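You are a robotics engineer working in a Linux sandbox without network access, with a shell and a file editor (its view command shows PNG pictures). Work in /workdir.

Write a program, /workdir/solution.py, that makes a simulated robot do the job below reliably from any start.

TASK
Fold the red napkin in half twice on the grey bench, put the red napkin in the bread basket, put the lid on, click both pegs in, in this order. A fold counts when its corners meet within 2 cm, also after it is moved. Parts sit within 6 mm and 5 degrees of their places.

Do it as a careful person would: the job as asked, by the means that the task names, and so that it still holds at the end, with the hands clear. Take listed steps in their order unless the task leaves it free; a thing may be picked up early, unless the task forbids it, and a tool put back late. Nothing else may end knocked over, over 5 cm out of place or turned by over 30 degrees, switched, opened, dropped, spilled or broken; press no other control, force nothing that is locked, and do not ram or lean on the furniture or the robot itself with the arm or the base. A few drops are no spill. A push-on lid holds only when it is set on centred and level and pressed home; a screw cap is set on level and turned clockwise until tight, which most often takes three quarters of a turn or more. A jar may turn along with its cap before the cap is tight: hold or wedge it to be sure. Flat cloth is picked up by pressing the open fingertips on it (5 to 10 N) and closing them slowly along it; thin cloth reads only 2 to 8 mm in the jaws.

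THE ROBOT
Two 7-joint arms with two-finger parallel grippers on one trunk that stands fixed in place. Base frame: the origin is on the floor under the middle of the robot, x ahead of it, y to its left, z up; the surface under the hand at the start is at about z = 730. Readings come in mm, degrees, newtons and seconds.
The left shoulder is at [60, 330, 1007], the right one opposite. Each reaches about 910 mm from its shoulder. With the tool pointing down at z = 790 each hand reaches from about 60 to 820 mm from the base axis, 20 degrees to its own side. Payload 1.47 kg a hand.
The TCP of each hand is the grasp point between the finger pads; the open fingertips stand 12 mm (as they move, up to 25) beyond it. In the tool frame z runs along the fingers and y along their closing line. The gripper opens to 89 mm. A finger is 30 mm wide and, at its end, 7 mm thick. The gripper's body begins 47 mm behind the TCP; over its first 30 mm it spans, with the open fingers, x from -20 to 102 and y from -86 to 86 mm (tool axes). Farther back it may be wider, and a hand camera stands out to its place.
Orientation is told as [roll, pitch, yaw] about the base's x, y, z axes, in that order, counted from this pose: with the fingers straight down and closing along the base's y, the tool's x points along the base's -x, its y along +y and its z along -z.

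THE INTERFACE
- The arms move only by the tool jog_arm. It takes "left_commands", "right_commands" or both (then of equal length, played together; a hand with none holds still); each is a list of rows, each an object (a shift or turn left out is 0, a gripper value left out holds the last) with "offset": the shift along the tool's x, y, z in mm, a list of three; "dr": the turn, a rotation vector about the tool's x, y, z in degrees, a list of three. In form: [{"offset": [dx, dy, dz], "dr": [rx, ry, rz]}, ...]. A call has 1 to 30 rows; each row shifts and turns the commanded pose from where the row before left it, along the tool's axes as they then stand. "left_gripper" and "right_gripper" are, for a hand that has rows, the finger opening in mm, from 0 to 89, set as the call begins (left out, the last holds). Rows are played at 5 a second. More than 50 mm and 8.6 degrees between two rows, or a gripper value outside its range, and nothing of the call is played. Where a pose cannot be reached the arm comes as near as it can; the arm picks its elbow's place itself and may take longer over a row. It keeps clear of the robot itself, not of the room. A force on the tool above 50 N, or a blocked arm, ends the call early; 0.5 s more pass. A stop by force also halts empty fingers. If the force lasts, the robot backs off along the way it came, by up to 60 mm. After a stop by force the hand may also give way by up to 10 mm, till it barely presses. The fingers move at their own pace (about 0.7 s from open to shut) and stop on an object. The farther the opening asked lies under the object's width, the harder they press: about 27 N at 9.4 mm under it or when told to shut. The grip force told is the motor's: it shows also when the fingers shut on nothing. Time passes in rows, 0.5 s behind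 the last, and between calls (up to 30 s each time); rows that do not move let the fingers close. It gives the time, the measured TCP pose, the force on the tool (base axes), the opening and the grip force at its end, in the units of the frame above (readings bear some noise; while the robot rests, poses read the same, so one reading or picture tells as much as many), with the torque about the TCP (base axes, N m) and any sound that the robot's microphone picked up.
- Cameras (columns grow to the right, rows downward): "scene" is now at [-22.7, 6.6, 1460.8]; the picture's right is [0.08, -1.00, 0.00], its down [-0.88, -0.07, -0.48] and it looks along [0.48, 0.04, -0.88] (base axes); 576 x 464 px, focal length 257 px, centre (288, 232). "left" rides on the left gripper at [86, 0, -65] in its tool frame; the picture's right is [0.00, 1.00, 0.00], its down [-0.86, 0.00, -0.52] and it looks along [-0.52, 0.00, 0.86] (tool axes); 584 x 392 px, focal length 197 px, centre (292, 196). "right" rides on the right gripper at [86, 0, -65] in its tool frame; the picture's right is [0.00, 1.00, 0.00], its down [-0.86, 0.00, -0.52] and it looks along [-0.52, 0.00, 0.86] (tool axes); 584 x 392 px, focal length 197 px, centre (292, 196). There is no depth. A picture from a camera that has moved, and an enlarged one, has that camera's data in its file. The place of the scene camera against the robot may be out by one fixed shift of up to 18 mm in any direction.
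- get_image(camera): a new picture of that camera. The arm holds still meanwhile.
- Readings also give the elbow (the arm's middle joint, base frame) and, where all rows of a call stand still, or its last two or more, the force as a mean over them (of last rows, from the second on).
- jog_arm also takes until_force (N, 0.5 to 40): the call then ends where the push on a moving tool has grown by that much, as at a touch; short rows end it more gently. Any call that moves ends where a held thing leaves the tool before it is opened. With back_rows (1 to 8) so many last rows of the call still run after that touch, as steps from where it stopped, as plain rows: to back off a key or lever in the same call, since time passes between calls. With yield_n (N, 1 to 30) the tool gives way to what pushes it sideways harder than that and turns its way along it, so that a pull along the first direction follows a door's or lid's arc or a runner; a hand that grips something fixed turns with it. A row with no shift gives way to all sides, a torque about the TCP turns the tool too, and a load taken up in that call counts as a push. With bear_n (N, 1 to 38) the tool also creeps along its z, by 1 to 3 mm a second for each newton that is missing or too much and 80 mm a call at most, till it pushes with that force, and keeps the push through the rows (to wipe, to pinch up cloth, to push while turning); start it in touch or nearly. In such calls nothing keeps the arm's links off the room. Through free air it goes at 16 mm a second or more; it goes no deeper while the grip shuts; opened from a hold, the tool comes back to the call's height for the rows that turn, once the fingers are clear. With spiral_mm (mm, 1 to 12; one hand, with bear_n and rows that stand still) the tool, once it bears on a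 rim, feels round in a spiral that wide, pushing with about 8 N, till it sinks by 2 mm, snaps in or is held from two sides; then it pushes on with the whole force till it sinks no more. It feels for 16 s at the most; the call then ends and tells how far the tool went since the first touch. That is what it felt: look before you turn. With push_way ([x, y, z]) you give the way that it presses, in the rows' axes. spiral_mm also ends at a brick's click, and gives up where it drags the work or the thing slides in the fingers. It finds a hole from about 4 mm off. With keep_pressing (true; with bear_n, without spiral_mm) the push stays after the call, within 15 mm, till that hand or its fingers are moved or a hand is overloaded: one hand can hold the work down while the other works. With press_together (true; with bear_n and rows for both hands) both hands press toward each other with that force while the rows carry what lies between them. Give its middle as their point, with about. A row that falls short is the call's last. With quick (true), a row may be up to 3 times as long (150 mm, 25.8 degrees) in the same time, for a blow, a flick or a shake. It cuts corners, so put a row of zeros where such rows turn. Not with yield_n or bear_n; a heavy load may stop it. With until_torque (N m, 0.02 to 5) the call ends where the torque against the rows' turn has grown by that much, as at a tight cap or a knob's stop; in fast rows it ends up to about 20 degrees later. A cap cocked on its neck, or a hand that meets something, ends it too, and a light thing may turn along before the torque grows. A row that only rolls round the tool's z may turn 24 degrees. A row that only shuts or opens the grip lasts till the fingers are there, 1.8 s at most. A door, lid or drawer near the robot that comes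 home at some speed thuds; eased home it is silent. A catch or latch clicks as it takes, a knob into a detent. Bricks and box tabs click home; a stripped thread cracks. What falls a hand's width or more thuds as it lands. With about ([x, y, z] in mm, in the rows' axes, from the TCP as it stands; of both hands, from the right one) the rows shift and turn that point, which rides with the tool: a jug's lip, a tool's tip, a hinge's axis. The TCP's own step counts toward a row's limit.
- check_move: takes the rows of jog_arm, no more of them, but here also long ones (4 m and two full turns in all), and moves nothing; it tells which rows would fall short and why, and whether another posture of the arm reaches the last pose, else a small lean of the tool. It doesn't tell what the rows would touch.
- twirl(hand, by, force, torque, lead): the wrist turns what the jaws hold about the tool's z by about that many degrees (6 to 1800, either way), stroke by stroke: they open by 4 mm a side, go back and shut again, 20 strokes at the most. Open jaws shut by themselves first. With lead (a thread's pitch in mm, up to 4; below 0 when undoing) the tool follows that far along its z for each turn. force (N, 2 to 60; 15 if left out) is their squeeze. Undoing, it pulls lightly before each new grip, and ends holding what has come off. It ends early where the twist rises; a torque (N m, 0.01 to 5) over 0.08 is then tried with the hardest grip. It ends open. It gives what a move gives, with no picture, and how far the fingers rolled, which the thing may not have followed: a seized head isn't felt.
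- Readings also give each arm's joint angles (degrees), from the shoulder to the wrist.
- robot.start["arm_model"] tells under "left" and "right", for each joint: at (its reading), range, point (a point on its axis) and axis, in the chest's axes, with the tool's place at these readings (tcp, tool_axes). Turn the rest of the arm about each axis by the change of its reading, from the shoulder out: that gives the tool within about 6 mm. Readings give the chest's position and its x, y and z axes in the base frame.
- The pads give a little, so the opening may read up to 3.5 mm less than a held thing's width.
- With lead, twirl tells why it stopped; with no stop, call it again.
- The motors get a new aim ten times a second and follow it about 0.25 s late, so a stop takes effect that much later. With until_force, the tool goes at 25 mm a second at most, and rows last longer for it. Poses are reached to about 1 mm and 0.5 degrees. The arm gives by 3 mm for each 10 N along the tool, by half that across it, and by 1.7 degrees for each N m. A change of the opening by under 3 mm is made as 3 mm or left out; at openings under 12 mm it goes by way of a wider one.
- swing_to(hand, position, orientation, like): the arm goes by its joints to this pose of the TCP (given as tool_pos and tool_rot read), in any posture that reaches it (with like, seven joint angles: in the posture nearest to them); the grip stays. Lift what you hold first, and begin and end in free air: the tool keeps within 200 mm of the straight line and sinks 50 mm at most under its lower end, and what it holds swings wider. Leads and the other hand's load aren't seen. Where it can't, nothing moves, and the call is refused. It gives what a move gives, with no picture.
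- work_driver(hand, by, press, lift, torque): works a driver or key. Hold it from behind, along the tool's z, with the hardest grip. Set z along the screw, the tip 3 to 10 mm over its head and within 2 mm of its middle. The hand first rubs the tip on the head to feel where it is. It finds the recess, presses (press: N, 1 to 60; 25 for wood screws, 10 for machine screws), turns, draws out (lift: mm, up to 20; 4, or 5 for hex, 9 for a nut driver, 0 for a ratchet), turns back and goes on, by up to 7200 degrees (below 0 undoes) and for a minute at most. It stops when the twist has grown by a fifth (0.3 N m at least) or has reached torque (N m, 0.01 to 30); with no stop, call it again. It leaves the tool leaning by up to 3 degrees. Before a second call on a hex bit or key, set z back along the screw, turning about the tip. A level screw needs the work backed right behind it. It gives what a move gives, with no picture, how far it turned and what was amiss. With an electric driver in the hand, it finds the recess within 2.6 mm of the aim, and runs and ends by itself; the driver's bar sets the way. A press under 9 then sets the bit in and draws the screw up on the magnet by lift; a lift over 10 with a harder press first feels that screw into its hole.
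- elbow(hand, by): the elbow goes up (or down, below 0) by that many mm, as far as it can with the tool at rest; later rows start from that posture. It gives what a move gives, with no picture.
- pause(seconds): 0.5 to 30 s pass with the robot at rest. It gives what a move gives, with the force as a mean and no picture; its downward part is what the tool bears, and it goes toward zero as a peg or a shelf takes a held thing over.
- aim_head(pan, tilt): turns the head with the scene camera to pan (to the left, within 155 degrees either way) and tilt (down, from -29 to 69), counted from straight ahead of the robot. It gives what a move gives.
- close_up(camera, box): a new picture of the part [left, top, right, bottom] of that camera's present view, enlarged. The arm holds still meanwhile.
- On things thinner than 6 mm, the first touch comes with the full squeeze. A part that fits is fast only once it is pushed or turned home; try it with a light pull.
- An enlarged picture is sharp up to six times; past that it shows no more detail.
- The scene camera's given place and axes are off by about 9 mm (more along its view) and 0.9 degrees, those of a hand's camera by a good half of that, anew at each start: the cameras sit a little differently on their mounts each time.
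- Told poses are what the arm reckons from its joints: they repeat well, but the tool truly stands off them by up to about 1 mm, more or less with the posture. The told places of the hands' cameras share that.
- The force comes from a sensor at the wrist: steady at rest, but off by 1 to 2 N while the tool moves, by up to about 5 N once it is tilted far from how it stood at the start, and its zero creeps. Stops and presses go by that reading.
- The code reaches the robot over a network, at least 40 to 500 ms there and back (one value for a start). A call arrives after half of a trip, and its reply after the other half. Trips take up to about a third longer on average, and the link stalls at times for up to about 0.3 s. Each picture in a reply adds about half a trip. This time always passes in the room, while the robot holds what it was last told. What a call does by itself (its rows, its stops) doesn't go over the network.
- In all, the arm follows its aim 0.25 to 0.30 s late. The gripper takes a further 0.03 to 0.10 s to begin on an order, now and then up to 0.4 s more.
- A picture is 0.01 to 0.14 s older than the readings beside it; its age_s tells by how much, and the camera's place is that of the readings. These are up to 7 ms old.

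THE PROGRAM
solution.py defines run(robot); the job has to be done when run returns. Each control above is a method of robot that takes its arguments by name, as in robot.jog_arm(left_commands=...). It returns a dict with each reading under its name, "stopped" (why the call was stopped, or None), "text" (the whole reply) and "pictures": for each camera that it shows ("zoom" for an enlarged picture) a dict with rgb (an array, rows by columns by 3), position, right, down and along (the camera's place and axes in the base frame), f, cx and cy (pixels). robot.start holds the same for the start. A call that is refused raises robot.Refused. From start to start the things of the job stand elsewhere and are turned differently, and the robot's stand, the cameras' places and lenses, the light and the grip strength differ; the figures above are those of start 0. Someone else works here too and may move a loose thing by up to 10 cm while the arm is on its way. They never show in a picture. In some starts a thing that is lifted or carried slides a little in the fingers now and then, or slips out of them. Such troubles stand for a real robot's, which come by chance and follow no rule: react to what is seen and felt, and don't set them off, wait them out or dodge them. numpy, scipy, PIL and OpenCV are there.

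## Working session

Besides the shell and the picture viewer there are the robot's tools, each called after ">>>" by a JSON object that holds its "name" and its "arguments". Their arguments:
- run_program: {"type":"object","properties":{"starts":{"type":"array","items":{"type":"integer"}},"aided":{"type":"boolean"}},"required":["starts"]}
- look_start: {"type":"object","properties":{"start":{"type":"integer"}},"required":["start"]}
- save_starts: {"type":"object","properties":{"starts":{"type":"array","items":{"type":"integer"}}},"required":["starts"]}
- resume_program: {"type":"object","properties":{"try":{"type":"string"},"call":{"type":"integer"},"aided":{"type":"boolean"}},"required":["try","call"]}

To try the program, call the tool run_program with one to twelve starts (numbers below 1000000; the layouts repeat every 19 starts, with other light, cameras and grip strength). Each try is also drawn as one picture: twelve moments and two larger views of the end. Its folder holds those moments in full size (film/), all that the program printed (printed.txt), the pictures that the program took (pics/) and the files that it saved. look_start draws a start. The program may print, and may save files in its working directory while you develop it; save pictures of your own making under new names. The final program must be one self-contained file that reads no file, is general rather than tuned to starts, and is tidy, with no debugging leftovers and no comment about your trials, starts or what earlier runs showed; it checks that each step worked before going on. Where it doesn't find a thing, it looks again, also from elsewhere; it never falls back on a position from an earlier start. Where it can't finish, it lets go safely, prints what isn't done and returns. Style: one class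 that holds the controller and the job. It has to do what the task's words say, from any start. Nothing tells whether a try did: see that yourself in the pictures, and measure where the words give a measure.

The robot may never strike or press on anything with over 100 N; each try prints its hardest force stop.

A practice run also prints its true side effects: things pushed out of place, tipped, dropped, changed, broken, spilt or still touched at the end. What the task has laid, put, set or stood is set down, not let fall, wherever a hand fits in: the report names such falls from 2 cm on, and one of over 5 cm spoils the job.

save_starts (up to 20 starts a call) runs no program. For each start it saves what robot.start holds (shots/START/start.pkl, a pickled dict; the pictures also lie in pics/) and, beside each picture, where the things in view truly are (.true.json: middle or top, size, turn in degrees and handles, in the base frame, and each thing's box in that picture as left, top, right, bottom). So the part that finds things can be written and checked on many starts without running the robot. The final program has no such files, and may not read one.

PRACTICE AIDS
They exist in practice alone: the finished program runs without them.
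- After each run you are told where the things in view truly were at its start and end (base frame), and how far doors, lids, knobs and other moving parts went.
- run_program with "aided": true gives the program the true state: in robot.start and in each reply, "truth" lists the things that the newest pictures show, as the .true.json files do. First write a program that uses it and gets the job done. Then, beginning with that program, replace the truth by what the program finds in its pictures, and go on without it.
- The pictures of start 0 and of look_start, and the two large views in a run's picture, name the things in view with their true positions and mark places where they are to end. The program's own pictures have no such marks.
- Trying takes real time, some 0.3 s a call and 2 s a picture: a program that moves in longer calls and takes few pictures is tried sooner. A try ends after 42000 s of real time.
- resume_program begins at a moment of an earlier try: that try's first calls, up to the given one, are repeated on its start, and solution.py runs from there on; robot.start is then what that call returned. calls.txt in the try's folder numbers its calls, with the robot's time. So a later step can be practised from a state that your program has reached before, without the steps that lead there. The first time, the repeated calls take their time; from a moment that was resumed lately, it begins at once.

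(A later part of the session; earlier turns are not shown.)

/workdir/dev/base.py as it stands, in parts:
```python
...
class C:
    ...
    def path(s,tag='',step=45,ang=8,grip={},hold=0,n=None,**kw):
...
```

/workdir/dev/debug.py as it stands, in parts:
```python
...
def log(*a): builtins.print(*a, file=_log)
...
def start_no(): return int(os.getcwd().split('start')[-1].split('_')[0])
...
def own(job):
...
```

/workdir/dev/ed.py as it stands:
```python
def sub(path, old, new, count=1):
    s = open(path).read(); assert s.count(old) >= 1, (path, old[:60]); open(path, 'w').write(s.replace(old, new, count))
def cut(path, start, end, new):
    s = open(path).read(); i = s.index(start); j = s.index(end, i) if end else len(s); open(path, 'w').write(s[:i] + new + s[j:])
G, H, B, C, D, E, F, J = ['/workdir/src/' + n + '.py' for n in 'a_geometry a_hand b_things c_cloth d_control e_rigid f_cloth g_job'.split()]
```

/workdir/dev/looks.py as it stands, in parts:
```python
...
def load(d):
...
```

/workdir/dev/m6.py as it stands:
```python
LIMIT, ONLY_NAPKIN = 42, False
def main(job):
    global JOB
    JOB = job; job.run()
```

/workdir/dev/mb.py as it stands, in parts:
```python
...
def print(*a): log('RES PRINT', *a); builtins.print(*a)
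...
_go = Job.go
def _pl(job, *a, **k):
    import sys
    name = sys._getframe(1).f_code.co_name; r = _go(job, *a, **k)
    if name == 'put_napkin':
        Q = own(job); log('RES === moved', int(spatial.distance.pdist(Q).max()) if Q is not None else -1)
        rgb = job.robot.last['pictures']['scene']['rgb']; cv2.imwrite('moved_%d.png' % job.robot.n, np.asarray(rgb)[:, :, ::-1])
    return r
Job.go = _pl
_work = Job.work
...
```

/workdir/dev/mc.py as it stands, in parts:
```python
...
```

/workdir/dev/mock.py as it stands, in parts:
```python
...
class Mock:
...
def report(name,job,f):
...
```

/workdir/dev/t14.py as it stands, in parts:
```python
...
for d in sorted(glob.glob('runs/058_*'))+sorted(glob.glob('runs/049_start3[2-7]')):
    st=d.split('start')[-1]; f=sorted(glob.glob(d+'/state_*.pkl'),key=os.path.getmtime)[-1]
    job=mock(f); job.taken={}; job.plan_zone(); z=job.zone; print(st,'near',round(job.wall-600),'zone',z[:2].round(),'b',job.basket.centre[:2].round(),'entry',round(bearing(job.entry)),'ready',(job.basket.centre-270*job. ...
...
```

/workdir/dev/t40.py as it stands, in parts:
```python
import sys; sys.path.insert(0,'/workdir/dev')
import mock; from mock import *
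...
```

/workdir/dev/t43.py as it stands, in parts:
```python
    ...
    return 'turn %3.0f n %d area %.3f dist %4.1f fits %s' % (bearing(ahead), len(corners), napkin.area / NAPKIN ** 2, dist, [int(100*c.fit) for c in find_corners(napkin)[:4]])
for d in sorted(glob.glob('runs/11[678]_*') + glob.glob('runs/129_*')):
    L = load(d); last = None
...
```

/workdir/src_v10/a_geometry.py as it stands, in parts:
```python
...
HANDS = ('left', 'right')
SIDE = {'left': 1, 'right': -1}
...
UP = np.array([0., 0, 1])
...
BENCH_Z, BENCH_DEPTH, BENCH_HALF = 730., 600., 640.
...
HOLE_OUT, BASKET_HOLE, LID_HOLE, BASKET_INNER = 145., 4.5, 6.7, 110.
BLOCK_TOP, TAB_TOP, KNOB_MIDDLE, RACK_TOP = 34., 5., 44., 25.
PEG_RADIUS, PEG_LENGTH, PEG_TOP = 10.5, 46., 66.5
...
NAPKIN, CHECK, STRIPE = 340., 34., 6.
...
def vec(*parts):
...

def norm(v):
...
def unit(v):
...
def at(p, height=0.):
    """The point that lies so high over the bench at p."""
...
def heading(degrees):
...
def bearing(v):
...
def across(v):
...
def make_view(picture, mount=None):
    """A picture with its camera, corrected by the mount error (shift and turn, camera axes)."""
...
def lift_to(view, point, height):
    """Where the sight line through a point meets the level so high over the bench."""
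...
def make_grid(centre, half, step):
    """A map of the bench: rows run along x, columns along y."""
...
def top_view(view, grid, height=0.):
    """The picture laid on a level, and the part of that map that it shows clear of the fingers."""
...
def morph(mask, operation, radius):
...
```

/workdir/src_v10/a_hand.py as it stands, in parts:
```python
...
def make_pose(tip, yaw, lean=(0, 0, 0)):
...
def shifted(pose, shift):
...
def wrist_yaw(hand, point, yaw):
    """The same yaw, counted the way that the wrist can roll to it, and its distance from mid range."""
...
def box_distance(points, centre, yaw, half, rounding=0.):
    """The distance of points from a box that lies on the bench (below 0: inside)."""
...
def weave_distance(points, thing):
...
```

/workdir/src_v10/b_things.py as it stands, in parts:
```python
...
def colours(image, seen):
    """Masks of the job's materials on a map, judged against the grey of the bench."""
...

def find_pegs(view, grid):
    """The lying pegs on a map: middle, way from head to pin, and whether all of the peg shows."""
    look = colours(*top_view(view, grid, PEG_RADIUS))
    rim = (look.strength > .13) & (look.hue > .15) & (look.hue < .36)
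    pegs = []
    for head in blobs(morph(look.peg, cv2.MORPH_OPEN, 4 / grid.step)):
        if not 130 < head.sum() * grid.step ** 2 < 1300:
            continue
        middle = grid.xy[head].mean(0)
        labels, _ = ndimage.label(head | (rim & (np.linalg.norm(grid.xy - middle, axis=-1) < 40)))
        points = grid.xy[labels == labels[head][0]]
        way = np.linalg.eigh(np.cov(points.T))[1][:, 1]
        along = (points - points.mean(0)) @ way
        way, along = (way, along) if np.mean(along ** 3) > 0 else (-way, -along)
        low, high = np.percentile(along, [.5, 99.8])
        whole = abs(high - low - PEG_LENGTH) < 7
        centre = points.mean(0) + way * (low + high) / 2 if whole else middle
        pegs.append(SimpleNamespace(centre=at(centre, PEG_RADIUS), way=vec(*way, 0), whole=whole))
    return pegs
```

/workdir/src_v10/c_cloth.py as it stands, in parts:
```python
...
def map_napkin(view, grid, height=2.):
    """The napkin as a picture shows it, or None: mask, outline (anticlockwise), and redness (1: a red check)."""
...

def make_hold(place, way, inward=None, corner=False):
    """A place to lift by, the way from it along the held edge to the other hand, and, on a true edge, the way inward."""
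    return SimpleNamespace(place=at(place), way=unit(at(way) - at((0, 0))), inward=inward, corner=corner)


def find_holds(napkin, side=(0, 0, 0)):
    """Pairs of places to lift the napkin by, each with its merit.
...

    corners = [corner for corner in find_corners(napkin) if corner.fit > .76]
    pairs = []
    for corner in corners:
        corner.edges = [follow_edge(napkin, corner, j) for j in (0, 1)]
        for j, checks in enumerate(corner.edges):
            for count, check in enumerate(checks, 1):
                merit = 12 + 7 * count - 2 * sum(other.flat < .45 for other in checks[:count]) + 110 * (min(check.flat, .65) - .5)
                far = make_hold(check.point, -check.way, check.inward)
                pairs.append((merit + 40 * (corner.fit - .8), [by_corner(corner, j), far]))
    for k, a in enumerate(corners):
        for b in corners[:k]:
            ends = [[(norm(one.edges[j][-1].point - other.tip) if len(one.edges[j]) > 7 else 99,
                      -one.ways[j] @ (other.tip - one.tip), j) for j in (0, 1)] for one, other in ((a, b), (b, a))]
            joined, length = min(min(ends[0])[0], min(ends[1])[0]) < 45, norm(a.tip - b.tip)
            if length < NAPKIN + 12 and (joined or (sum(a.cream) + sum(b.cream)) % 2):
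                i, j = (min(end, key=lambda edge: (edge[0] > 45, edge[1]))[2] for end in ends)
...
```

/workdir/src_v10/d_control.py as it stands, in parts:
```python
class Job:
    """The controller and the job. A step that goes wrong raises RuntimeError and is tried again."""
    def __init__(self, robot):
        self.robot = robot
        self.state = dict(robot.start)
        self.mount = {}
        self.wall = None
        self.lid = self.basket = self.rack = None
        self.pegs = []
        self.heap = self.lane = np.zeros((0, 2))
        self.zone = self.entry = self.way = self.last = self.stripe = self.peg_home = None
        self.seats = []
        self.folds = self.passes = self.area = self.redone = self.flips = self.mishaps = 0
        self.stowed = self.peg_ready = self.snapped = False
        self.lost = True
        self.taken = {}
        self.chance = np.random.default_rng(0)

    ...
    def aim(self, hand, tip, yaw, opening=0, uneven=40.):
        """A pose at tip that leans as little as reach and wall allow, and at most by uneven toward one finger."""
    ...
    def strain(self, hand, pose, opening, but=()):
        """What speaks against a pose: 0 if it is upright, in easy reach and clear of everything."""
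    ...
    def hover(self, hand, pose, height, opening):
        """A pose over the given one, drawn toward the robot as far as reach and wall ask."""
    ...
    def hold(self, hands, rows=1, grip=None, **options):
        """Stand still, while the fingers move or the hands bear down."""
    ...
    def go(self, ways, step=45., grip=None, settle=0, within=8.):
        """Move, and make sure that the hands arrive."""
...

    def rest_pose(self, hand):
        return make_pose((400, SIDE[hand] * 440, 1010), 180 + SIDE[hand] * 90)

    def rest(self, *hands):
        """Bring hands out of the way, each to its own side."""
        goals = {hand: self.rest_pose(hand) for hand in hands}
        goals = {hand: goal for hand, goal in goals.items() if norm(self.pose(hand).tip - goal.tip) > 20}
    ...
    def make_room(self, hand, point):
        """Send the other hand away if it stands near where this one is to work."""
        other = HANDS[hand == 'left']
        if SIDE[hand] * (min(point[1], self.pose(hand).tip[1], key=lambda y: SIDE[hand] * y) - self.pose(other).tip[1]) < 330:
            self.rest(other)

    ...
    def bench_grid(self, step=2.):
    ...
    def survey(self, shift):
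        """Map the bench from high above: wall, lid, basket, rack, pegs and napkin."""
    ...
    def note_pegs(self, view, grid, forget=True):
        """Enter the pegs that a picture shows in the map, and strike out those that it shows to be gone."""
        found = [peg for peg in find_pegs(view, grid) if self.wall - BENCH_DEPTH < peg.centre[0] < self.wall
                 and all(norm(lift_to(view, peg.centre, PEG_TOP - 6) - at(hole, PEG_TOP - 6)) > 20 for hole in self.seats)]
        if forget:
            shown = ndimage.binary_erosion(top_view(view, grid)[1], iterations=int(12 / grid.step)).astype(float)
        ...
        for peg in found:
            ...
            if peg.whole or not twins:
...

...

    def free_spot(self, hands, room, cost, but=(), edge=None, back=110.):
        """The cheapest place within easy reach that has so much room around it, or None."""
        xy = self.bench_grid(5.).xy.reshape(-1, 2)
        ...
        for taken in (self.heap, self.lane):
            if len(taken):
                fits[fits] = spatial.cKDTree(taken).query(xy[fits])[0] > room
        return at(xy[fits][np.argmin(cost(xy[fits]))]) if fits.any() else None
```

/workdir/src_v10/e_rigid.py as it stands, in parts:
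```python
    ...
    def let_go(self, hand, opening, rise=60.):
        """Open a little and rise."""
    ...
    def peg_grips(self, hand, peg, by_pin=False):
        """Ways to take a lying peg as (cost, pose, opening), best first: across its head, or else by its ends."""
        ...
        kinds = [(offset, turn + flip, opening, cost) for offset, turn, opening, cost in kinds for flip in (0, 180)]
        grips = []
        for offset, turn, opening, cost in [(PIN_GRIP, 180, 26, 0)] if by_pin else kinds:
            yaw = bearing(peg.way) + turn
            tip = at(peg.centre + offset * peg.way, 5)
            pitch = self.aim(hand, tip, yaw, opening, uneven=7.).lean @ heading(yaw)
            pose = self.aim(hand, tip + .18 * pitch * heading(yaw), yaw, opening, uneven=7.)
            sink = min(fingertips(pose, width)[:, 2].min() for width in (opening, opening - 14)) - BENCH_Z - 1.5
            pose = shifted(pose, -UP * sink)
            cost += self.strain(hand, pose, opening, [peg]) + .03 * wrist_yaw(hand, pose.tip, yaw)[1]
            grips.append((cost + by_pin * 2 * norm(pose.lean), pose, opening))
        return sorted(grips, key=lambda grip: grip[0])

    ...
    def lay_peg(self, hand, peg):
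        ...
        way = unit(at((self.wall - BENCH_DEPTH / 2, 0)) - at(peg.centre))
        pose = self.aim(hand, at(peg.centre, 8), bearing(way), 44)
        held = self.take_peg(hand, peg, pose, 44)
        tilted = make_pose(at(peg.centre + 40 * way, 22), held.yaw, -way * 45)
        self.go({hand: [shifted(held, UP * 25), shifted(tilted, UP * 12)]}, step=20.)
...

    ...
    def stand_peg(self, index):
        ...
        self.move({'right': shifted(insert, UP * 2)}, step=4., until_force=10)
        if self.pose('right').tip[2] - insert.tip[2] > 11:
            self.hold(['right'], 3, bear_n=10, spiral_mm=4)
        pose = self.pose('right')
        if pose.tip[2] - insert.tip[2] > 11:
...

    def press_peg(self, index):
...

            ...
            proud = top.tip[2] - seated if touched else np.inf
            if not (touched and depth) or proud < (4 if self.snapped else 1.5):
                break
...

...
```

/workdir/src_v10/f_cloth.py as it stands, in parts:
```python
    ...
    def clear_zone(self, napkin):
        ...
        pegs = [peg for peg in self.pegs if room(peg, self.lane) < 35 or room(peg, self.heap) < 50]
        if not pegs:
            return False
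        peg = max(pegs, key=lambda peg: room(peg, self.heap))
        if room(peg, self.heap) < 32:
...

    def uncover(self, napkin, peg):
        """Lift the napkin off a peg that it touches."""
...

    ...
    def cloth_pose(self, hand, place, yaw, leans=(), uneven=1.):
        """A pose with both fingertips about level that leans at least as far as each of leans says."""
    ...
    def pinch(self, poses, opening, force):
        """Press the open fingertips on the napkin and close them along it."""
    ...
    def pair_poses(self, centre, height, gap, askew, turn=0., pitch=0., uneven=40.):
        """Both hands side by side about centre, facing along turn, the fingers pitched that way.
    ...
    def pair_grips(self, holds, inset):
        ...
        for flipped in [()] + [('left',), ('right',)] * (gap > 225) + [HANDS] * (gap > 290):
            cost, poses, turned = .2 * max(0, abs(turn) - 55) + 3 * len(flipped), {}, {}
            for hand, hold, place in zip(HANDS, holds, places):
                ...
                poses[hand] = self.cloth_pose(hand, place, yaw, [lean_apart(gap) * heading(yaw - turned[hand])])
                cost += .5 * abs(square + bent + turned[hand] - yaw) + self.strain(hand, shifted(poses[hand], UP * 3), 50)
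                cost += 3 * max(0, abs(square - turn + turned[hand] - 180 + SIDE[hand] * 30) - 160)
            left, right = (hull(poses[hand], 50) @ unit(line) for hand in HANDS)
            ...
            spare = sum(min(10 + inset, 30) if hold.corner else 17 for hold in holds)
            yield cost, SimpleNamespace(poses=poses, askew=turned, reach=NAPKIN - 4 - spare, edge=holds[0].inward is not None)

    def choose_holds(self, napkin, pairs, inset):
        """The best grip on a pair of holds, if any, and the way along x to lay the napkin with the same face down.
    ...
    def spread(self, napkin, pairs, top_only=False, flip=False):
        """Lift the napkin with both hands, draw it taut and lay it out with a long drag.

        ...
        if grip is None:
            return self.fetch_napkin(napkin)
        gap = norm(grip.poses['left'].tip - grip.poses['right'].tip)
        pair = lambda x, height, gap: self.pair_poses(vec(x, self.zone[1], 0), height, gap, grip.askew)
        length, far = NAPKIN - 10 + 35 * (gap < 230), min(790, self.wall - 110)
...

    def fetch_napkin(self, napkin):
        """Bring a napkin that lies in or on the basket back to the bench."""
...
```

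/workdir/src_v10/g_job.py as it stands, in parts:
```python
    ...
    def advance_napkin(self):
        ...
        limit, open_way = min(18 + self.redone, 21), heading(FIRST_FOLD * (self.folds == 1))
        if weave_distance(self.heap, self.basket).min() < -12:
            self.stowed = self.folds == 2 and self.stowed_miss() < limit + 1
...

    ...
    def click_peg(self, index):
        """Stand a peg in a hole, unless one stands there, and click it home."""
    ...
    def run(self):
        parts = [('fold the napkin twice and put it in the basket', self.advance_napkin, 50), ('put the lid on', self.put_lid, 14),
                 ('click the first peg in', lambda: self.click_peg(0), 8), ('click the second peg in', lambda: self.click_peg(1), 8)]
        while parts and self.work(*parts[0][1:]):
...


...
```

```bash
cd /workdir; cat > /tmp/e1.py <<'EOF'
import sys; sys.path.insert(0, '/workdir/dev')
from ed import *
sub(G, "BLOCK_TOP, TAB_TOP, KNOB_MIDDLE, RACK_TOP = 34., 5., 44., 25.", "BLOCK_TOP, TAB_TOP, LID_TOP, KNOB_MIDDLE, RACK_TOP = 34., 5., 59., 44., 25.")
# pegs on the lid
sub(B, '''def find_pegs(view, grid):
    """The lying pegs on a map: middle, way from head to pin, and whether all of the peg shows."""
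    look = colours(*top_view(view, grid, PEG_RADIUS))''', '''def find_pegs(view, grid, level):
    """The pegs that lie on a level over the bench: middle, way from head to pin, and whether all of the peg shows."""
    look = colours(*top_view(view, grid, level + PEG_RADIUS))''')
sub(B, "centre=at(centre, PEG_RADIUS), way=vec(*way, 0), whole=whole))", "centre=at(centre, level + PEG_RADIUS), way=vec(*way, 0), whole=whole))")
sub(D, '''        found = [peg for peg in find_pegs(view, grid) if self.wall - BENCH_DEPTH < peg.centre[0] < self.wall
                 and all(''', '''        covered = self.lid.level > TAB_TOP
        on_lid = lambda peg: covered and box_distance(lift_to(view, peg.centre, LID_TOP), self.lid.centre, self.lid.yaw, (129, 129), 35) < 0
        found = [peg for level in (0, LID_TOP)[:1 + covered] for peg in find_pegs(view, grid, level)
                 if on_lid(peg) == (level > 0) and self.wall - BENCH_DEPTH < peg.centre[0] < self.wall
                 and all(''')
sub(E, '''        grips = []
        for offset, turn''', '''        floor, grips = peg.centre - UP * PEG_RADIUS, []
        spared = [peg] + [self.lid, self.basket] * int(floor[2] > BENCH_Z + 1)
        for offset, turn''')
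sub(E, "tip = at(peg.centre + offset * peg.way, 5)", "tip = floor + offset * peg.way + UP * 5")
sub(E, "(opening, opening - 14)) - BENCH_Z - 1.5", "(opening, opening - 14)) - floor[2] - 1.5")
sub(E, '''            cost += self.strain(hand, pose, opening, [peg]) + .03 * wrist_yaw(hand, pose.tip, yaw)[1]
            grips.append((cost + by_pin * 2 * norm(pose.lean), pose, opening))''', '''            cost += self.strain(hand, pose, opening, spared) + .03 * wrist_yaw(hand, pose.tip, yaw)[1]
            cost += 2 * norm(pose.lean) if by_pin else 6 * max(self.mishaps - 1, 0) * self.chance.random()
            grips.append((cost, pose, opening))''')
sub(E, "pose = self.aim(hand, at(peg.centre, 8), bearing(way), 44)", "pose = self.aim(hand, peg.centre - UP * 2.5, bearing(way), 44)")
sub(E, "tilted = make_pose(at(peg.centre + 40 * way, 22), held.yaw, -way * 45)", "tilted = make_pose(peg.centre + 40 * way + UP * 11.5, held.yaw, -way * 45)")
sub(E, '''        if self.pose('right').tip[2] - insert.tip[2] > 11:
            self.hold(['right'], 3, bear_n=10, spiral_mm=4)
''', '''        for _ in range(2):
            if self.pose('right').tip[2] - insert.tip[2] > 11:
                self.hold(['right'], 3, bear_n=10, spiral_mm=4)
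''')
sub(E, "or proud < (4 if self.snapped else 1.5):", "or (proud < 4 if self.snapped else proud < 1.5 and depth > 21):")
# room
sub(D, '''    def rest_pose(self, hand):
        return make_pose((400, SIDE[hand] * 440, 1010), 180 + SIDE[hand] * 90)

    def rest(self, *hands):
        """Bring hands out of the way, each to its own side."""
        goals = {hand: self.rest_pose(hand) for hand in hands}''', '''    def rest_pose(self, hand, aside=0.):
        return make_pose((400, SIDE[hand] * max(440, aside), 1010), 180 + SIDE[hand] * 90)

    def rest(self, *hands, aside=0.):
        """Bring hands out of the way, each to its own side, and at least by aside."""
        goals = {hand: self.rest_pose(hand, aside) for hand in hands}''')
sub(D, '''        if SIDE[hand] * (min(point[1], self.pose(hand).tip[1], key=lambda y: SIDE[hand] * y) - self.pose(other).tip[1]) < 330:
            self.rest(other)''', '''        reach = max(SIDE[other] * point[1], SIDE[other] * self.pose(hand).tip[1])
        if SIDE[other] * self.pose(other).tip[1] < reach + 330:
            self.rest(other, aside=reach + 280)''')
sub(D, "self.redone = self.flips = self.mishaps = 0", "self.redone = self.flips = self.searches = self.mishaps = 0")
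sub(D, '''    def free_spot(self, hands, room, cost, but=(), edge=None, back=110.):
        """The cheapest place within easy reach that has so much room around it, or None."""''', '''    def free_spot(self, hands, room, cost, but=(), edge=None, back=110., for_napkin=False):
        """The cheapest place within easy reach that has so much room around it, or None. Other things leave room for the napkin."""''')
sub(D, "            if len(taken):\n", "            if len(taken) and not for_napkin:\n")
# hidden peg
sub(F, '''        if not pegs:
            return False
        peg = max(pegs''', '''        if not pegs:
            return self.seek_peg(napkin)
        peg = max(pegs''')
sub(F, '''    def uncover(self, napkin, peg):''', '''    def seek_peg(self, napkin):
        """If a peg is missing from the map, look for it on the bench and then under the napkin. Gives whether it did."""
        if len(self.pegs) > 1 or self.searches > 3:
            return False
        self.searches += 1
        self.survey((-50, 40)[self.searches % 2])
        if len(self.pegs) < 2:
            distance = lambda xy, point: np.linalg.norm(xy - point[:2], axis=1)
            spot = self.free_spot(HANDS, 110, lambda xy: .3 * distance(xy, self.zone) - np.minimum(distance(xy, napkin.centre), 260),
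                                  edge=130, back=220, for_napkin=True)
            self.shift_napkin(napkin, self.zone if spot is None else spot)
        return True

    def uncover(self, napkin, peg):''')
cut(F, "    def fetch_napkin(self, napkin):", None, '''    def shift_napkin(self, napkin, goal):
        """Lift the napkin with one hand, also out of the basket, and lay it down about goal."""
        inner = napkin.grid.xy[morph(napkin.mask, cv2.MORPH_ERODE, 12 / napkin.grid.step)][::7]
        depth = box_distance(inner, self.basket.centre, self.basket.yaw, (BASKET_INNER, BASKET_INNER))
        merit = np.minimum(abs(depth + 10), 70) - 20 * (depth > 0) - .1 * np.linalg.norm(inner - napkin.centre[:2], axis=1)
        place = at(inner[np.argmax(merit + 8 * self.chance.random(len(inner)))])
        inside = weave_distance(place, self.basket) < 0
        hand = 'right' if inside or place[1] + goal[1] < 0 else 'left'
        poses = [self.cloth_pose(hand, at(place, 4 * inside), self.basket.yaw + turn) for turn in (0, 90, 180, 270)]
        pose = min(poses, key=lambda pose: self.strain(hand, shifted(pose, UP * 3), 50, [self.basket] * int(inside))
                   + .1 * max(wrist_yaw(hand, point, pose.yaw)[1] for point in (place, goal)))
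        self.make_room(hand, min(place, goal, key=lambda point: SIDE[hand] * point[1]) - vec(0, SIDE[hand] * 60, 0))
        self.pinch({hand: pose}, 50, 8)
        self.taken[hand] = self.cloth_pose(hand, goal, pose.yaw)
        stations = [self.hover(hand, pose, height, 0) for height in (150, 300)]
        stations += [self.aim(hand, at(goal + vec(x, 0, 0), height), pose.yaw) for x, height in ((80, 330), (50, 200), (-70, 18))]
        self.heap = goal[None, :2]
        self.go({hand: stations}, step=30., within=25.)
        self.let_go(hand, 60, 90.)
''')
sub(F, "return self.fetch_napkin(napkin)", "return self.shift_napkin(napkin, self.zone)")
sub(J, "self.fetch_napkin(napkin)", "self.shift_napkin(napkin, self.zone)")
sub(J, "if weave_distance(self.heap, self.basket).min() < -12:", "if np.mean(weave_distance(self.heap, self.basket) < -12) > .3:")
sub(J, "self.put_lid, 14)", "self.put_lid, 18)")
sub(J, "self.click_peg(0), 8), ('click the second peg in', lambda: self.click_peg(1), 8)]", "self.click_peg(0), 14), ('click the second peg in', lambda: self.click_peg(1), 14)]")
# centre the cloth
sub(C, '''def make_hold(place, way, inward=None, corner=False):
    """A place to lift by, the way from it along the held edge to the other hand, and, on a true edge, the way inward."""
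    return SimpleNamespace(place=at(place), way=unit(at(way) - at((0, 0))), inward=inward, corner=corner)''', '''def make_hold(place, way, inward=None, corner=False, beyond=0.):
    """A place to lift by, and the way from it along the held edge to the other hand.

    One on a true edge also has the way inward, and the length of the edge beyond it.
    """
    return SimpleNamespace(place=at(place), way=unit(at(way) - at((0, 0))), inward=inward, corner=corner, beyond=beyond)''')
sub(C, "far = make_hold(check.point, -check.way, check.inward)", "far = make_hold(check.point, -check.way, check.inward, beyond=NAPKIN - (count + .4) * CHECK)")
sub(F, '''                cost += .5 * abs(square + bent + turned[hand] - yaw) + self.strain(hand, shifted(poses[hand], UP * 3), 50)
''', '''                strains.append(self.strain(hand, shifted(poses[hand], UP * 3), 50))
                cost += .5 * abs(square + bent + turned[hand] - yaw) + strains[-1]
''')
sub(F, "cost, poses, turned = .2 * max(0, abs(turn) - 55) + 3 * len(flipped), {}, {}", "cost, poses, turned, strains = .2 * max(0, abs(turn) - 55) + 3 * len(flipped), {}, {}, []")
sub(F, '''            yield cost, SimpleNamespace(poses=poses, askew=turned, reach=NAPKIN - 4 - spare, edge=holds[0].inward is not None)
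''', '''            if max(strains) < 70:
                yield cost, SimpleNamespace(poses=poses, askew=turned, reach=NAPKIN - 4 - spare, edge=holds[0].inward is not None,
                                            aside=.3 * (holds[1].beyond - holds[0].beyond))
''')
sub(F, "self.pair_poses(vec(x, self.zone[1], 0), height, gap, grip.askew)", "self.pair_poses(vec(x, self.zone[1] + grip.aside, 0), height, gap, grip.askew)")
EOF
python3 /tmp/e1.py; cat dev/debug.py; cat dev/t35.py dev/t40.py; cat dev/mock.py
```

```text
import os, builtins, time, pickle, traceback, glob
_log = open('log.txt', 'a', buffering=1)
np.set_printoptions(suppress=True, linewidth=200, precision=1)
def log(*a): builtins.print(*a, file=_log)
class Proxy:
    def __init__(s, robot): s.r = robot; s.start = robot.start; s.Refused = robot.Refused; s.n = 0; s.t = 0; s.truth = robot.start.get('truth'); s.job = None
    def __getattr__(s, name):
        f = getattr(s.r, name)
        def call(**kw):
            import sys
            fr = sys._getframe(1); names = []
            while fr and len(names) < 7:
                if fr.f_code.co_name not in ('_hd', '_pl', '_mv', '_pt', 'p', '_sm', '_cu', '_sp', 'jog', 'move', 'go', 'run', 'attempt', '_pic', '_ch', '_pi', '_vn', '_hg', '_wk', 'work', 'both', 'main', '<module>', '<dictcomp>', '<listcomp>', '<lambda>') and fr.f_code.co_filename.endswith('solution.py'): names.append(fr.f_code.co_name)
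                fr = fr.f_back
            t = time.time(); o = f(**kw); s.n += 1; s.t = o.get('time_s', s.t)
            if o.get('truth'): s.truth = o['truth']
            txt = f"#{s.n} {s.t:.1f} r{time.time()-t:.1f} {'/'.join(names[::-1][-4:])} {name[:4]} " + ' '.join(f'{k}={v if not isinstance(v, list) or "commands" not in k else len(v)}'.replace('_commands', '').replace('_gripper', 'G') for k, v in kw.items())
            for h in HANDS:
                if h + '_commands' in kw or kw.get('hand') == h:
                    R = Rotation.from_euler('xyz', o[h + '_tool_rot'], degrees=True).as_matrix() @ TOOL_DOWN; y, l = yaw_and_lean(R)
                    txt += f"\n      {h[0]} {np.array(o[h+'_tool_pos'])+TIP*R[:,2]} y{y:.0f} l{l[:2].round()} F{o[h+'_ft_force']}{o[h+'_torque'] if 'bear_n' in kw else ''} o{o[h+'_opening']}/{o[h+'_finger_force']:.0f} J{np.round(o[h+'_joint angles']).astype(int).tolist()}"
            if name not in ('close_up', 'get_image'):
                for l in o['text'].split('\n'):
                    if l and not l.startswith(('time_s', 'left_', 'right_', 'chest', 'head', 'left joints allow', 'right joints allow')): txt += '\n      > ' + l[:260]
            else:
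                s.last = o
            log(txt)
            return o
        return call
def mark(job, tag):
    d = {k: v for k, v in vars(job).items() if k not in ('robot', 'state', '_view')}
    pickle.dump(d, open(f'state_{tag}.pkl', 'wb')); log('MARK', tag, 'call', job.robot.n, 't', job.robot.t)
def restore(job, path):
    vars(job).update(pickle.load(open(path, 'rb')))
    if 'left_tool_pos' not in job.state: job.state.update(job.robot.pause(seconds=.5))
def start_no(): return int(os.getcwd().split('start')[-1].split('_')[0])
def truth(job, name):
    return [t for t in job.robot.truth or [] if t['name'] == name and 'centre' in t]
def run(robot):
    job = Job(Proxy(robot))
    try: main(job)
    except Exception as e:
        log(traceback.format_exc()); builtins.print('ERR', str(e)[:80])

_looks = []
def keep(job, tag, view=None, **more):
    """save the newest picture with truth"""
    view = view or job._view; t = [t for t in job.robot.truth or [] if t['name'] == 'red napkin']; t = t[0] if t else None
    v = SimpleNamespace(**vars(view)); v.rgb = cv2.imencode('.png', view.rgb[:, :, ::-1])[1]
    _looks.append(dict(tag=tag, view=v, truth=t, call=job.robot.n, t=job.robot.t, zone=job.zone, **more)); pickle.dump(_looks, open('looks.pkl', 'wb'))
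    if t:
        Q = np.array(t['own_corners']); d = lambda a, b: int(norm(Q[a] - Q[b]))
        log('RES', tag, 'call', job.robot.n, 't', round(job.robot.t), 'sides', d(0, 1), d(1, 2), d(2, 3), d(3, 0), 'diag', d(0, 2), d(1, 3), 'open', t['lies_open'], 'top', t['top_z'] - 730)
    else: log('RES', tag, 'call', job.robot.n, 't', round(job.robot.t))
_picture = Job.picture
def _pic(job, *a, **k):
    job._view = _picture(job, *a, **k); return job._view
Job.picture = _pic
_choose = Job.choose_holds
def _ch(job, *a):
    g, way = _choose(job, *a)
    if g is None: log('RES NO HOLDS'); return g, way
    poses = g.poses; log('RES holds', g.askew, way, [(p.tip[:2].round(), round(p.yaw), p.lean[:2].round()) for p in poses.values()])
    if _looks: _looks[-1]['spots'] = list(poses.values()); pickle.dump(_looks, open('looks.pkl', 'wb'))
    return g, way
Job.choose_holds = _ch

def own(job):
    job.robot.get_image(camera='scene'); t = truth(job, 'red napkin')
    return np.array(t[0]['own_corners']) if t else None
def where(job, tag):
    Q = own(job)
    if Q is not None:
        t = truth(job, 'red napkin')[0]
        log('RES', tag, (Q - [0, 0, 730]).astype(int).tolist(), 'max', int(spatial.distance.pdist(Q).max()), 'open', t['lies_open'], 'top', t['top_z'] - 730, 'op', job.opening('left'), job.opening('right'))
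    return Q

_pinch = Job.pinch
def _pi(job, poses, *a):
    try: _pinch(job, poses, *a)
    finally:
        log('RES op', [job.opening(h) for h in poses])
        if getattr(job, 'verbose', 0): where(job, 'pinched'); tips(job, 'pinched', list(poses))
Job.pinch = _pi

_tips = []
def tips(job, tag, hands=('right',)):
    for h in hands:
        L = job.lens[h]; (u, v), f = L.centre, L.f
        rgb = job.robot.close_up(camera=h, box=[int(u - .5 * f), int(v - .1 * f), int(u + .5 * f), int(v + .57 * f)])['pictures']['zoom']['rgb']
        im = np.ascontiguousarray(np.asarray(rgb)[:, :, ::-1]); cv2.putText(im, f'{tag} {h[0]} {job.opening(h)}', (4, 22), 0, .8, (0, 255, 255), 2)
        _tips.append(im); cv2.imwrite('tip_%02d.png' % len(_tips), im)
import sys; sys.path.insert(0,'/workdir/dev')
import mock; from mock import *
def ear(Q,k):
    a,b=Q[0],Q[2]; m=(a+b)/2; d=unit(b-a); n=across(d); n=n*np.sign((Q[k]-m)@n)
    return int(round(240.4-(Q[k]-m)@n)), int(Q[k][2]-730)
for d in sorted(glob.glob('runs/112_*')+glob.glob('runs/117_*')):
    S=glob.glob(d+'/state_[fhq]*.pkl')
    for e in load(d):
        if e['tag'][0]=='p' and e['tag'][-1]=='s' and e['truth'] and e['truth']['lies_open']>.9:
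            nap=map_napkin(e['view'],make_grid(at(e['truth']['centre']),(290,250),1.2)); Q=np.array(e['truth']['own_corners'])
            if find_middle_line(nap): continue
            out=find_dog_ear(nap); k=None if out is None else int(np.argmax(Q@out))
            print(d[5:],e['tag'],'area %.2f'%(nap.area/340**2),ear(Q,1),ear(Q,3),'ear',k,end=' ')
            if out is not None and S:
                job=Job(Mock()); vars(job).update(pickle.load(open(S[0],'rb'))); job.taken={}
                report('',job,lambda:job.spread(nap,corner_holds(nap,out),flip=True))
            else: print()
import sys; sys.path.insert(0,'/workdir/dev')
import mock; from mock import *
Job.off_middle=lambda s,p,w:1.
for name,job,nap in cases('half',[118]):
    m=job.robot; 
    for h,p in {'left':job.viewpoint('left',nap.centre,480),'right':job.rest_pose('right')}.items(): m.P[h]=p.tip-TIP*p.axes[:,2]; m.R[h]=p.axes; m.yaw[h]=p.yaw
    job.state.update(m.read())
    report(name,job,lambda:job.fold_again(nap))
    L=[p for h,p in m.trace if h=='left']; R=[p for h,p in m.trace if h=='right']
    print('   min gap', min(int(spatial.distance.cdist(hull(a,22),hull(b,47)).min()) for a,b in zip(L[:20],R[:20])))
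import sys; sys.path.insert(0,'/workdir/dev')
from looks import *
import re
exec(''.join(open(f).read() for f in sorted(glob.glob('/workdir/src/[d-g]_*.py'))))
class Mock:
    class Refused(Exception): pass
    def __init__(s):
        s.P={h:vec(400,SIDE[h]*440,1035) for h in HANDS}; s.R={h:tool_axes(180+SIDE[h]*90) for h in HANDS}; s.o={h:50. for h in HANDS}; s.yaw={h:180+SIDE[h]*90. for h in HANDS}
        s.worst=-999; s.low=999; s.roll=0; s.rows=0; s.start=s.read(); s.trace=[]
    def read(s,f=0):
        o=dict(stopped=None,text='')
        for h in HANDS:
            tip=s.P[h]+TIP*s.R[h][:,2]; mid=bearing(outward(h,tip))+180
            o.update({h+'_tool_pos':s.P[h].tolist(),h+'_tool_rot':Rotation.from_matrix(s.R[h]@TOOL_DOWN).as_euler('xyz',degrees=True).tolist(),h+'_opening':s.o[h],h+'_finger_force':27.*(s.o[h]<6),h+'_ft_force':[0,0,f],h+'_joint angles':[0,0,0,100,0,50,SIDE[h]*(s.yaw[h]-mid)]})
        return o
    def jog_arm(s,**k):
        for h in HANDS:
            if h+'_gripper' in k: s.o[h]=max(k[h+'_gripper'],3.6)
            for r in k.get(h+'_commands',[]):
                assert norm(r['offset'])<=50 and norm(r.get('dr',[0]))<=8.6,r
                s.P[h]=s.P[h]+s.R[h]@r['offset']; s.R[h]=s.R[h]@spin(r.get('dr',[0,0,0]))
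                y,l=yaw_and_lean(s.R[h]); s.yaw[h]+=wrap(y-s.yaw[h]); p=make_pose(s.P[h]+TIP*s.R[h][:,2],s.yaw[h],l); s.rows+=1; s.trace.append((h,p))
                s.worst=max(s.worst,overreach(h,p)); s.roll=max(s.roll,abs(s.yaw[h]-bearing(outward(h,p.tip))-180))
        return s.read(k.get('bear_n',0))
def cases(tag,runs):
    for run in runs:
      for d in sorted(glob.glob(f'runs/{run}_*')):
        S={int(re.findall(r'(\d+)\.pkl',f)[0]):f for f in glob.glob(d+'/state_[fhq]*.pkl')}
        for e in load(d):
            if e['call'] in S and e['truth'] and e['tag'].startswith(tag):
                job=Job(Mock()); vars(job).update(pickle.load(open(S[e['call']],'rb'))); job.taken={}
                yield d[5:],job,map_napkin(e['view'],make_grid(at(e['truth']['centre']),(290,250),1.2)); break
def report(name,job,f):
    try: f(); r='ok'
    except RuntimeError as e: r=str(e)
    m=job.robot; room=min(job.clearance(q[q[:,2]<BENCH_Z+54],[job.basket]).min() for q in (hull(p,40) for h,p in m.trace) if (q[:,2]<BENCH_Z+54).any())
    print(name,r,'rows',m.rows,'over %d roll %d lean %d room %d'%(m.worst,m.roll,max(norm(p.lean) for h,p in m.trace),room))
```

```bash
cd /workdir; cat dev/looks.py | head -30; cat > dev/t44.py <<'EOF'
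import sys; sys.path.insert(0,'/workdir/dev')
import mock; from mock import *
mode=sys.argv[1]
for d in sorted(glob.glob('runs/129_*')):
    S=glob.glob(d+'/state_[fhq]*.pkl')
    if not S: S=glob.glob(d+'/state_*.pkl')
    if not S: print(d,'no state'); continue
    n=0
    for e in load(d):
        if e['tag'][0]=='p' and e['tag'][-1]!='s' and e['truth'] and e['truth']['lies_open']<.8:
            n+=1
            if n>(3 if mode=='spread' else 1): break
            nap=map_napkin(e['view'],make_grid(at(e['truth']['centre']),(290,250),1.2))
            job=Job(Mock()); vars(job).update(pickle.load(open(S[0],'rb'))); job.taken={}; job.way=None
            if mode=='spread':
                g,w=job.choose_holds(nap,find_holds(nap),10)
                report('%s %s aside %s'%(d[5:],e['tag'],None if g is None else int(g.aside)),job,lambda:job.spread(nap,find_holds(nap)))
            else:
                job.survey=lambda s:None; job.pegs=job.pegs[:1]
                report('%s %s from %s'%(d[5:],e['tag'],nap.centre[:2].round()),job,lambda:job.seek_peg(nap)); print('   to',job.heap.round(),'zone',job.zone[:2].round())
EOF
python3 dev/t44.py spread; python3 dev/t44.py seek
```

```text
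import sys; sys.path.insert(0,'/workdir/dev')
from cv import *
def load(d):
    try: L=pickle.load(open(d+'/looks.pkl','rb'))
    except FileNotFoundError: return []
    for e in L: e['view'].rgb=cv2.imdecode(e['view'].rgb,1)[:,:,::-1].copy()
    return L
def pic(e,tag,half=235,s=.55):
    c=e['truth']['centre'] if e['truth'] else e['zone']; g=make_grid(c,half,1.2); nap=map_napkin(e['view'],g)
    return draw(e['view'],g,nap,e['truth'],tag+' '+e['tag'],e.get('spots'),s)
if __name__=='__main__':
    run=sys.argv[1]; ims=[]; cols=int(sys.argv[2]); s=float(sys.argv[3])
    for st in sys.argv[4:]:
        L=load(f'runs/{run}_start{st}'); L=[e for k,e in enumerate(L) if e['tag'][0]=='p' and (k+1==len(L) or L[k+1]['tag']!=e['tag'])]
        row=[pic(e,st,s=s) for e in L][:cols]; ims+=row+[np.zeros((4,4,3),np.uint8)]*(cols-len(row))
    sheet(ims,cols)
runs/129_start80 no state
129_start82 p1 aside -36 ok rows 124 over -71 roll 153 lean 0 room 59
129_start82 p2 aside 6 ok rows 114 over -1 roll 141 lean 14 room 37
129_start83 p1 aside -26 ok rows 134 over -6 roll 138 lean 0 room 122
129_start85 p1 aside -16 ok rows 118 over 0 roll 140 lean 14 room 82
129_start86 p1 aside -16 ok rows 120 over -1 roll 126 lean 15 room 116
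129_start87 p1 aside -16 ok rows 126 over 0 roll 147 lean 29 room 89
129_start87 p2 aside -16 ok rows 132 over 0 roll 124 lean 15 room 46
129_start87 p3 aside 16 ok rows 138 over 0 roll 121 lean 20 room 13
129_start88 p1 aside -26 ok rows 130 over -52 roll 160 lean 0 room 49
129_start88 p2 aside 0 ok rows 120 over -2 roll 127 lean 14 room 59
129_start88 p3 aside 26 ok rows 128 over -1 roll 145 lean 24 room 38
129_start89 p1 aside 16 ok rows 116 over -60 roll 142 lean 0 room 4
129_start90 p1 aside -16 ok rows 132 over -6 roll 143 lean 5 room 54
runs/129_start91 no state
runs/129_start80 no state
129_start82 p1 from [387.  41.] ok rows 66 over -16 roll 72 lean 0 room 167
   to [[549. 135.]] zone [458.  71.]
129_start83 p1 from [467.  30.] ok rows 68 over -84 roll 72 lean 10 room 262
   to [[ 355. -200.]] zone [480.  47.]
129_start85 p1 from [412. 127.] ok rows 63 over -1 roll 72 lean 8 room 201
   to [[552.  -5.]] zone [456. 143.]
129_start86 p1 from [472. -11.] ok rows 68 over -94 roll 72 lean 12 room 236
   to [[ 355. -225.]] zone [480.   0.]
129_start87 p1 from [622. -33.] ok rows 59 over -2 roll 72 lean 0 room 85
   to [[457. 115.]] zone [532.  -9.]
129_start88 p1 from [581.  66.] ok rows 64 over -1 roll 72 lean 0 room 142
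   to [[355. -65.]] zone [480.  52.]
129_start89 p1 from [432.  70.] ok rows 59 over -152 roll 72 lean 20 room 110
   to [[307. 275.]] zone [456.  50.]
129_start90 p1 from [424. -32.] ok rows 63 over -64 roll 72 lean 0 room 150
   to [[ 502. -180.]] zone [456. -65.]
runs/129_start91 no state
```

```bash
cd /workdir; cat > /tmp/e2.py <<'EOF'
import sys; sys.path.insert(0, '/workdir/dev')
from ed import *
cut('/workdir/dev/mb.py', "def _pl(job, *a, **k):", "Job.go = _pl", '''def stage(job, tag):
    Q = own(job)
    if Q is None: return
    D = Q - job.basket.centre
    log('RES === moved', tag, int(spatial.distance.pdist(Q).max())); log('STAGE', tag, 'u', (D @ job.entry).round().tolist(), 'v', (D @ across(job.entry)).round().tolist(), 'z', D[:, 2].round().tolist())
def _pl(job, *a, **k):
    import sys
    name = sys._getframe(1).f_code.co_name
    if name != 'put_napkin': return _go(job, *a, **k)
    way = a[0]['right']
    if len(way) != 6:
        _go(job, *a, **k); stage(job, 'ready'); return
    if start_no() % 2: way[4] = shifted(way[4], -27 * job.entry)
    for tag, part in (('in', way[:4]), ('far' if start_no() % 2 == 0 else 'near', way[4:5]), ('down', way[5:])):
        _go(job, {'right': part}, **k); stage(job, tag)
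''')
sub('/workdir/dev/m6.py', '42', '72')
EOF
python3 /tmp/e2.py; cp -r src src_v11; ./build.sh dev/mb.py dev/mc.py dev/m6.py; python3 dev/t40.py 2>&1 | tail -3; python3 - <<'EOF'
import sys; sys.path.insert(0,'/workdir/dev')
import mock; from mock import *
import glob
S=sorted(glob.glob('runs/129_start89/state_part*.pkl'))
print(S)
job=Job(Mock()); vars(job).update(pickle.load(open(S[-1],'rb')))
print(job.lid.level, job.lid.centre)
peg=SimpleNamespace(centre=at(job.lid.centre+vec(60,50,0),59+10.5),way=heading(30),whole=True); job.pegs=[peg]; job.mishaps=3
for g in job.peg_grips('right',peg)[:3]: print(round(g[0]),g[1].tip.round(),g[2])
v=make_view(pickle.load(open(glob.glob('shots/*/start.pkl')[0],'rb'))['pictures']['right'])
print(job.note_pegs(v,job.bench_grid()))
job.make_room('right',vec(400,260,0)); print(job.pose('left').tip)
EOF
```

```text
   min gap 71
118_start79 ok rows 148 over -1 roll 156 lean 42 room 119
   min gap 71
['runs/129_start89/state_part141.pkl', 'runs/129_start89/state_part235.pkl', 'runs/129_start89/state_part266.pkl', 'runs/129_start89/state_part296.pkl']
39.0 [ 407.68924129 -263.16970868  730.        ]
10 [ 458. -219.  790.] 41.0
11 [ 458. -219.  790.] 38.0
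11 [ 451. -223.  790.] 38.0
[]
[ 400.  540. 1010.]
```

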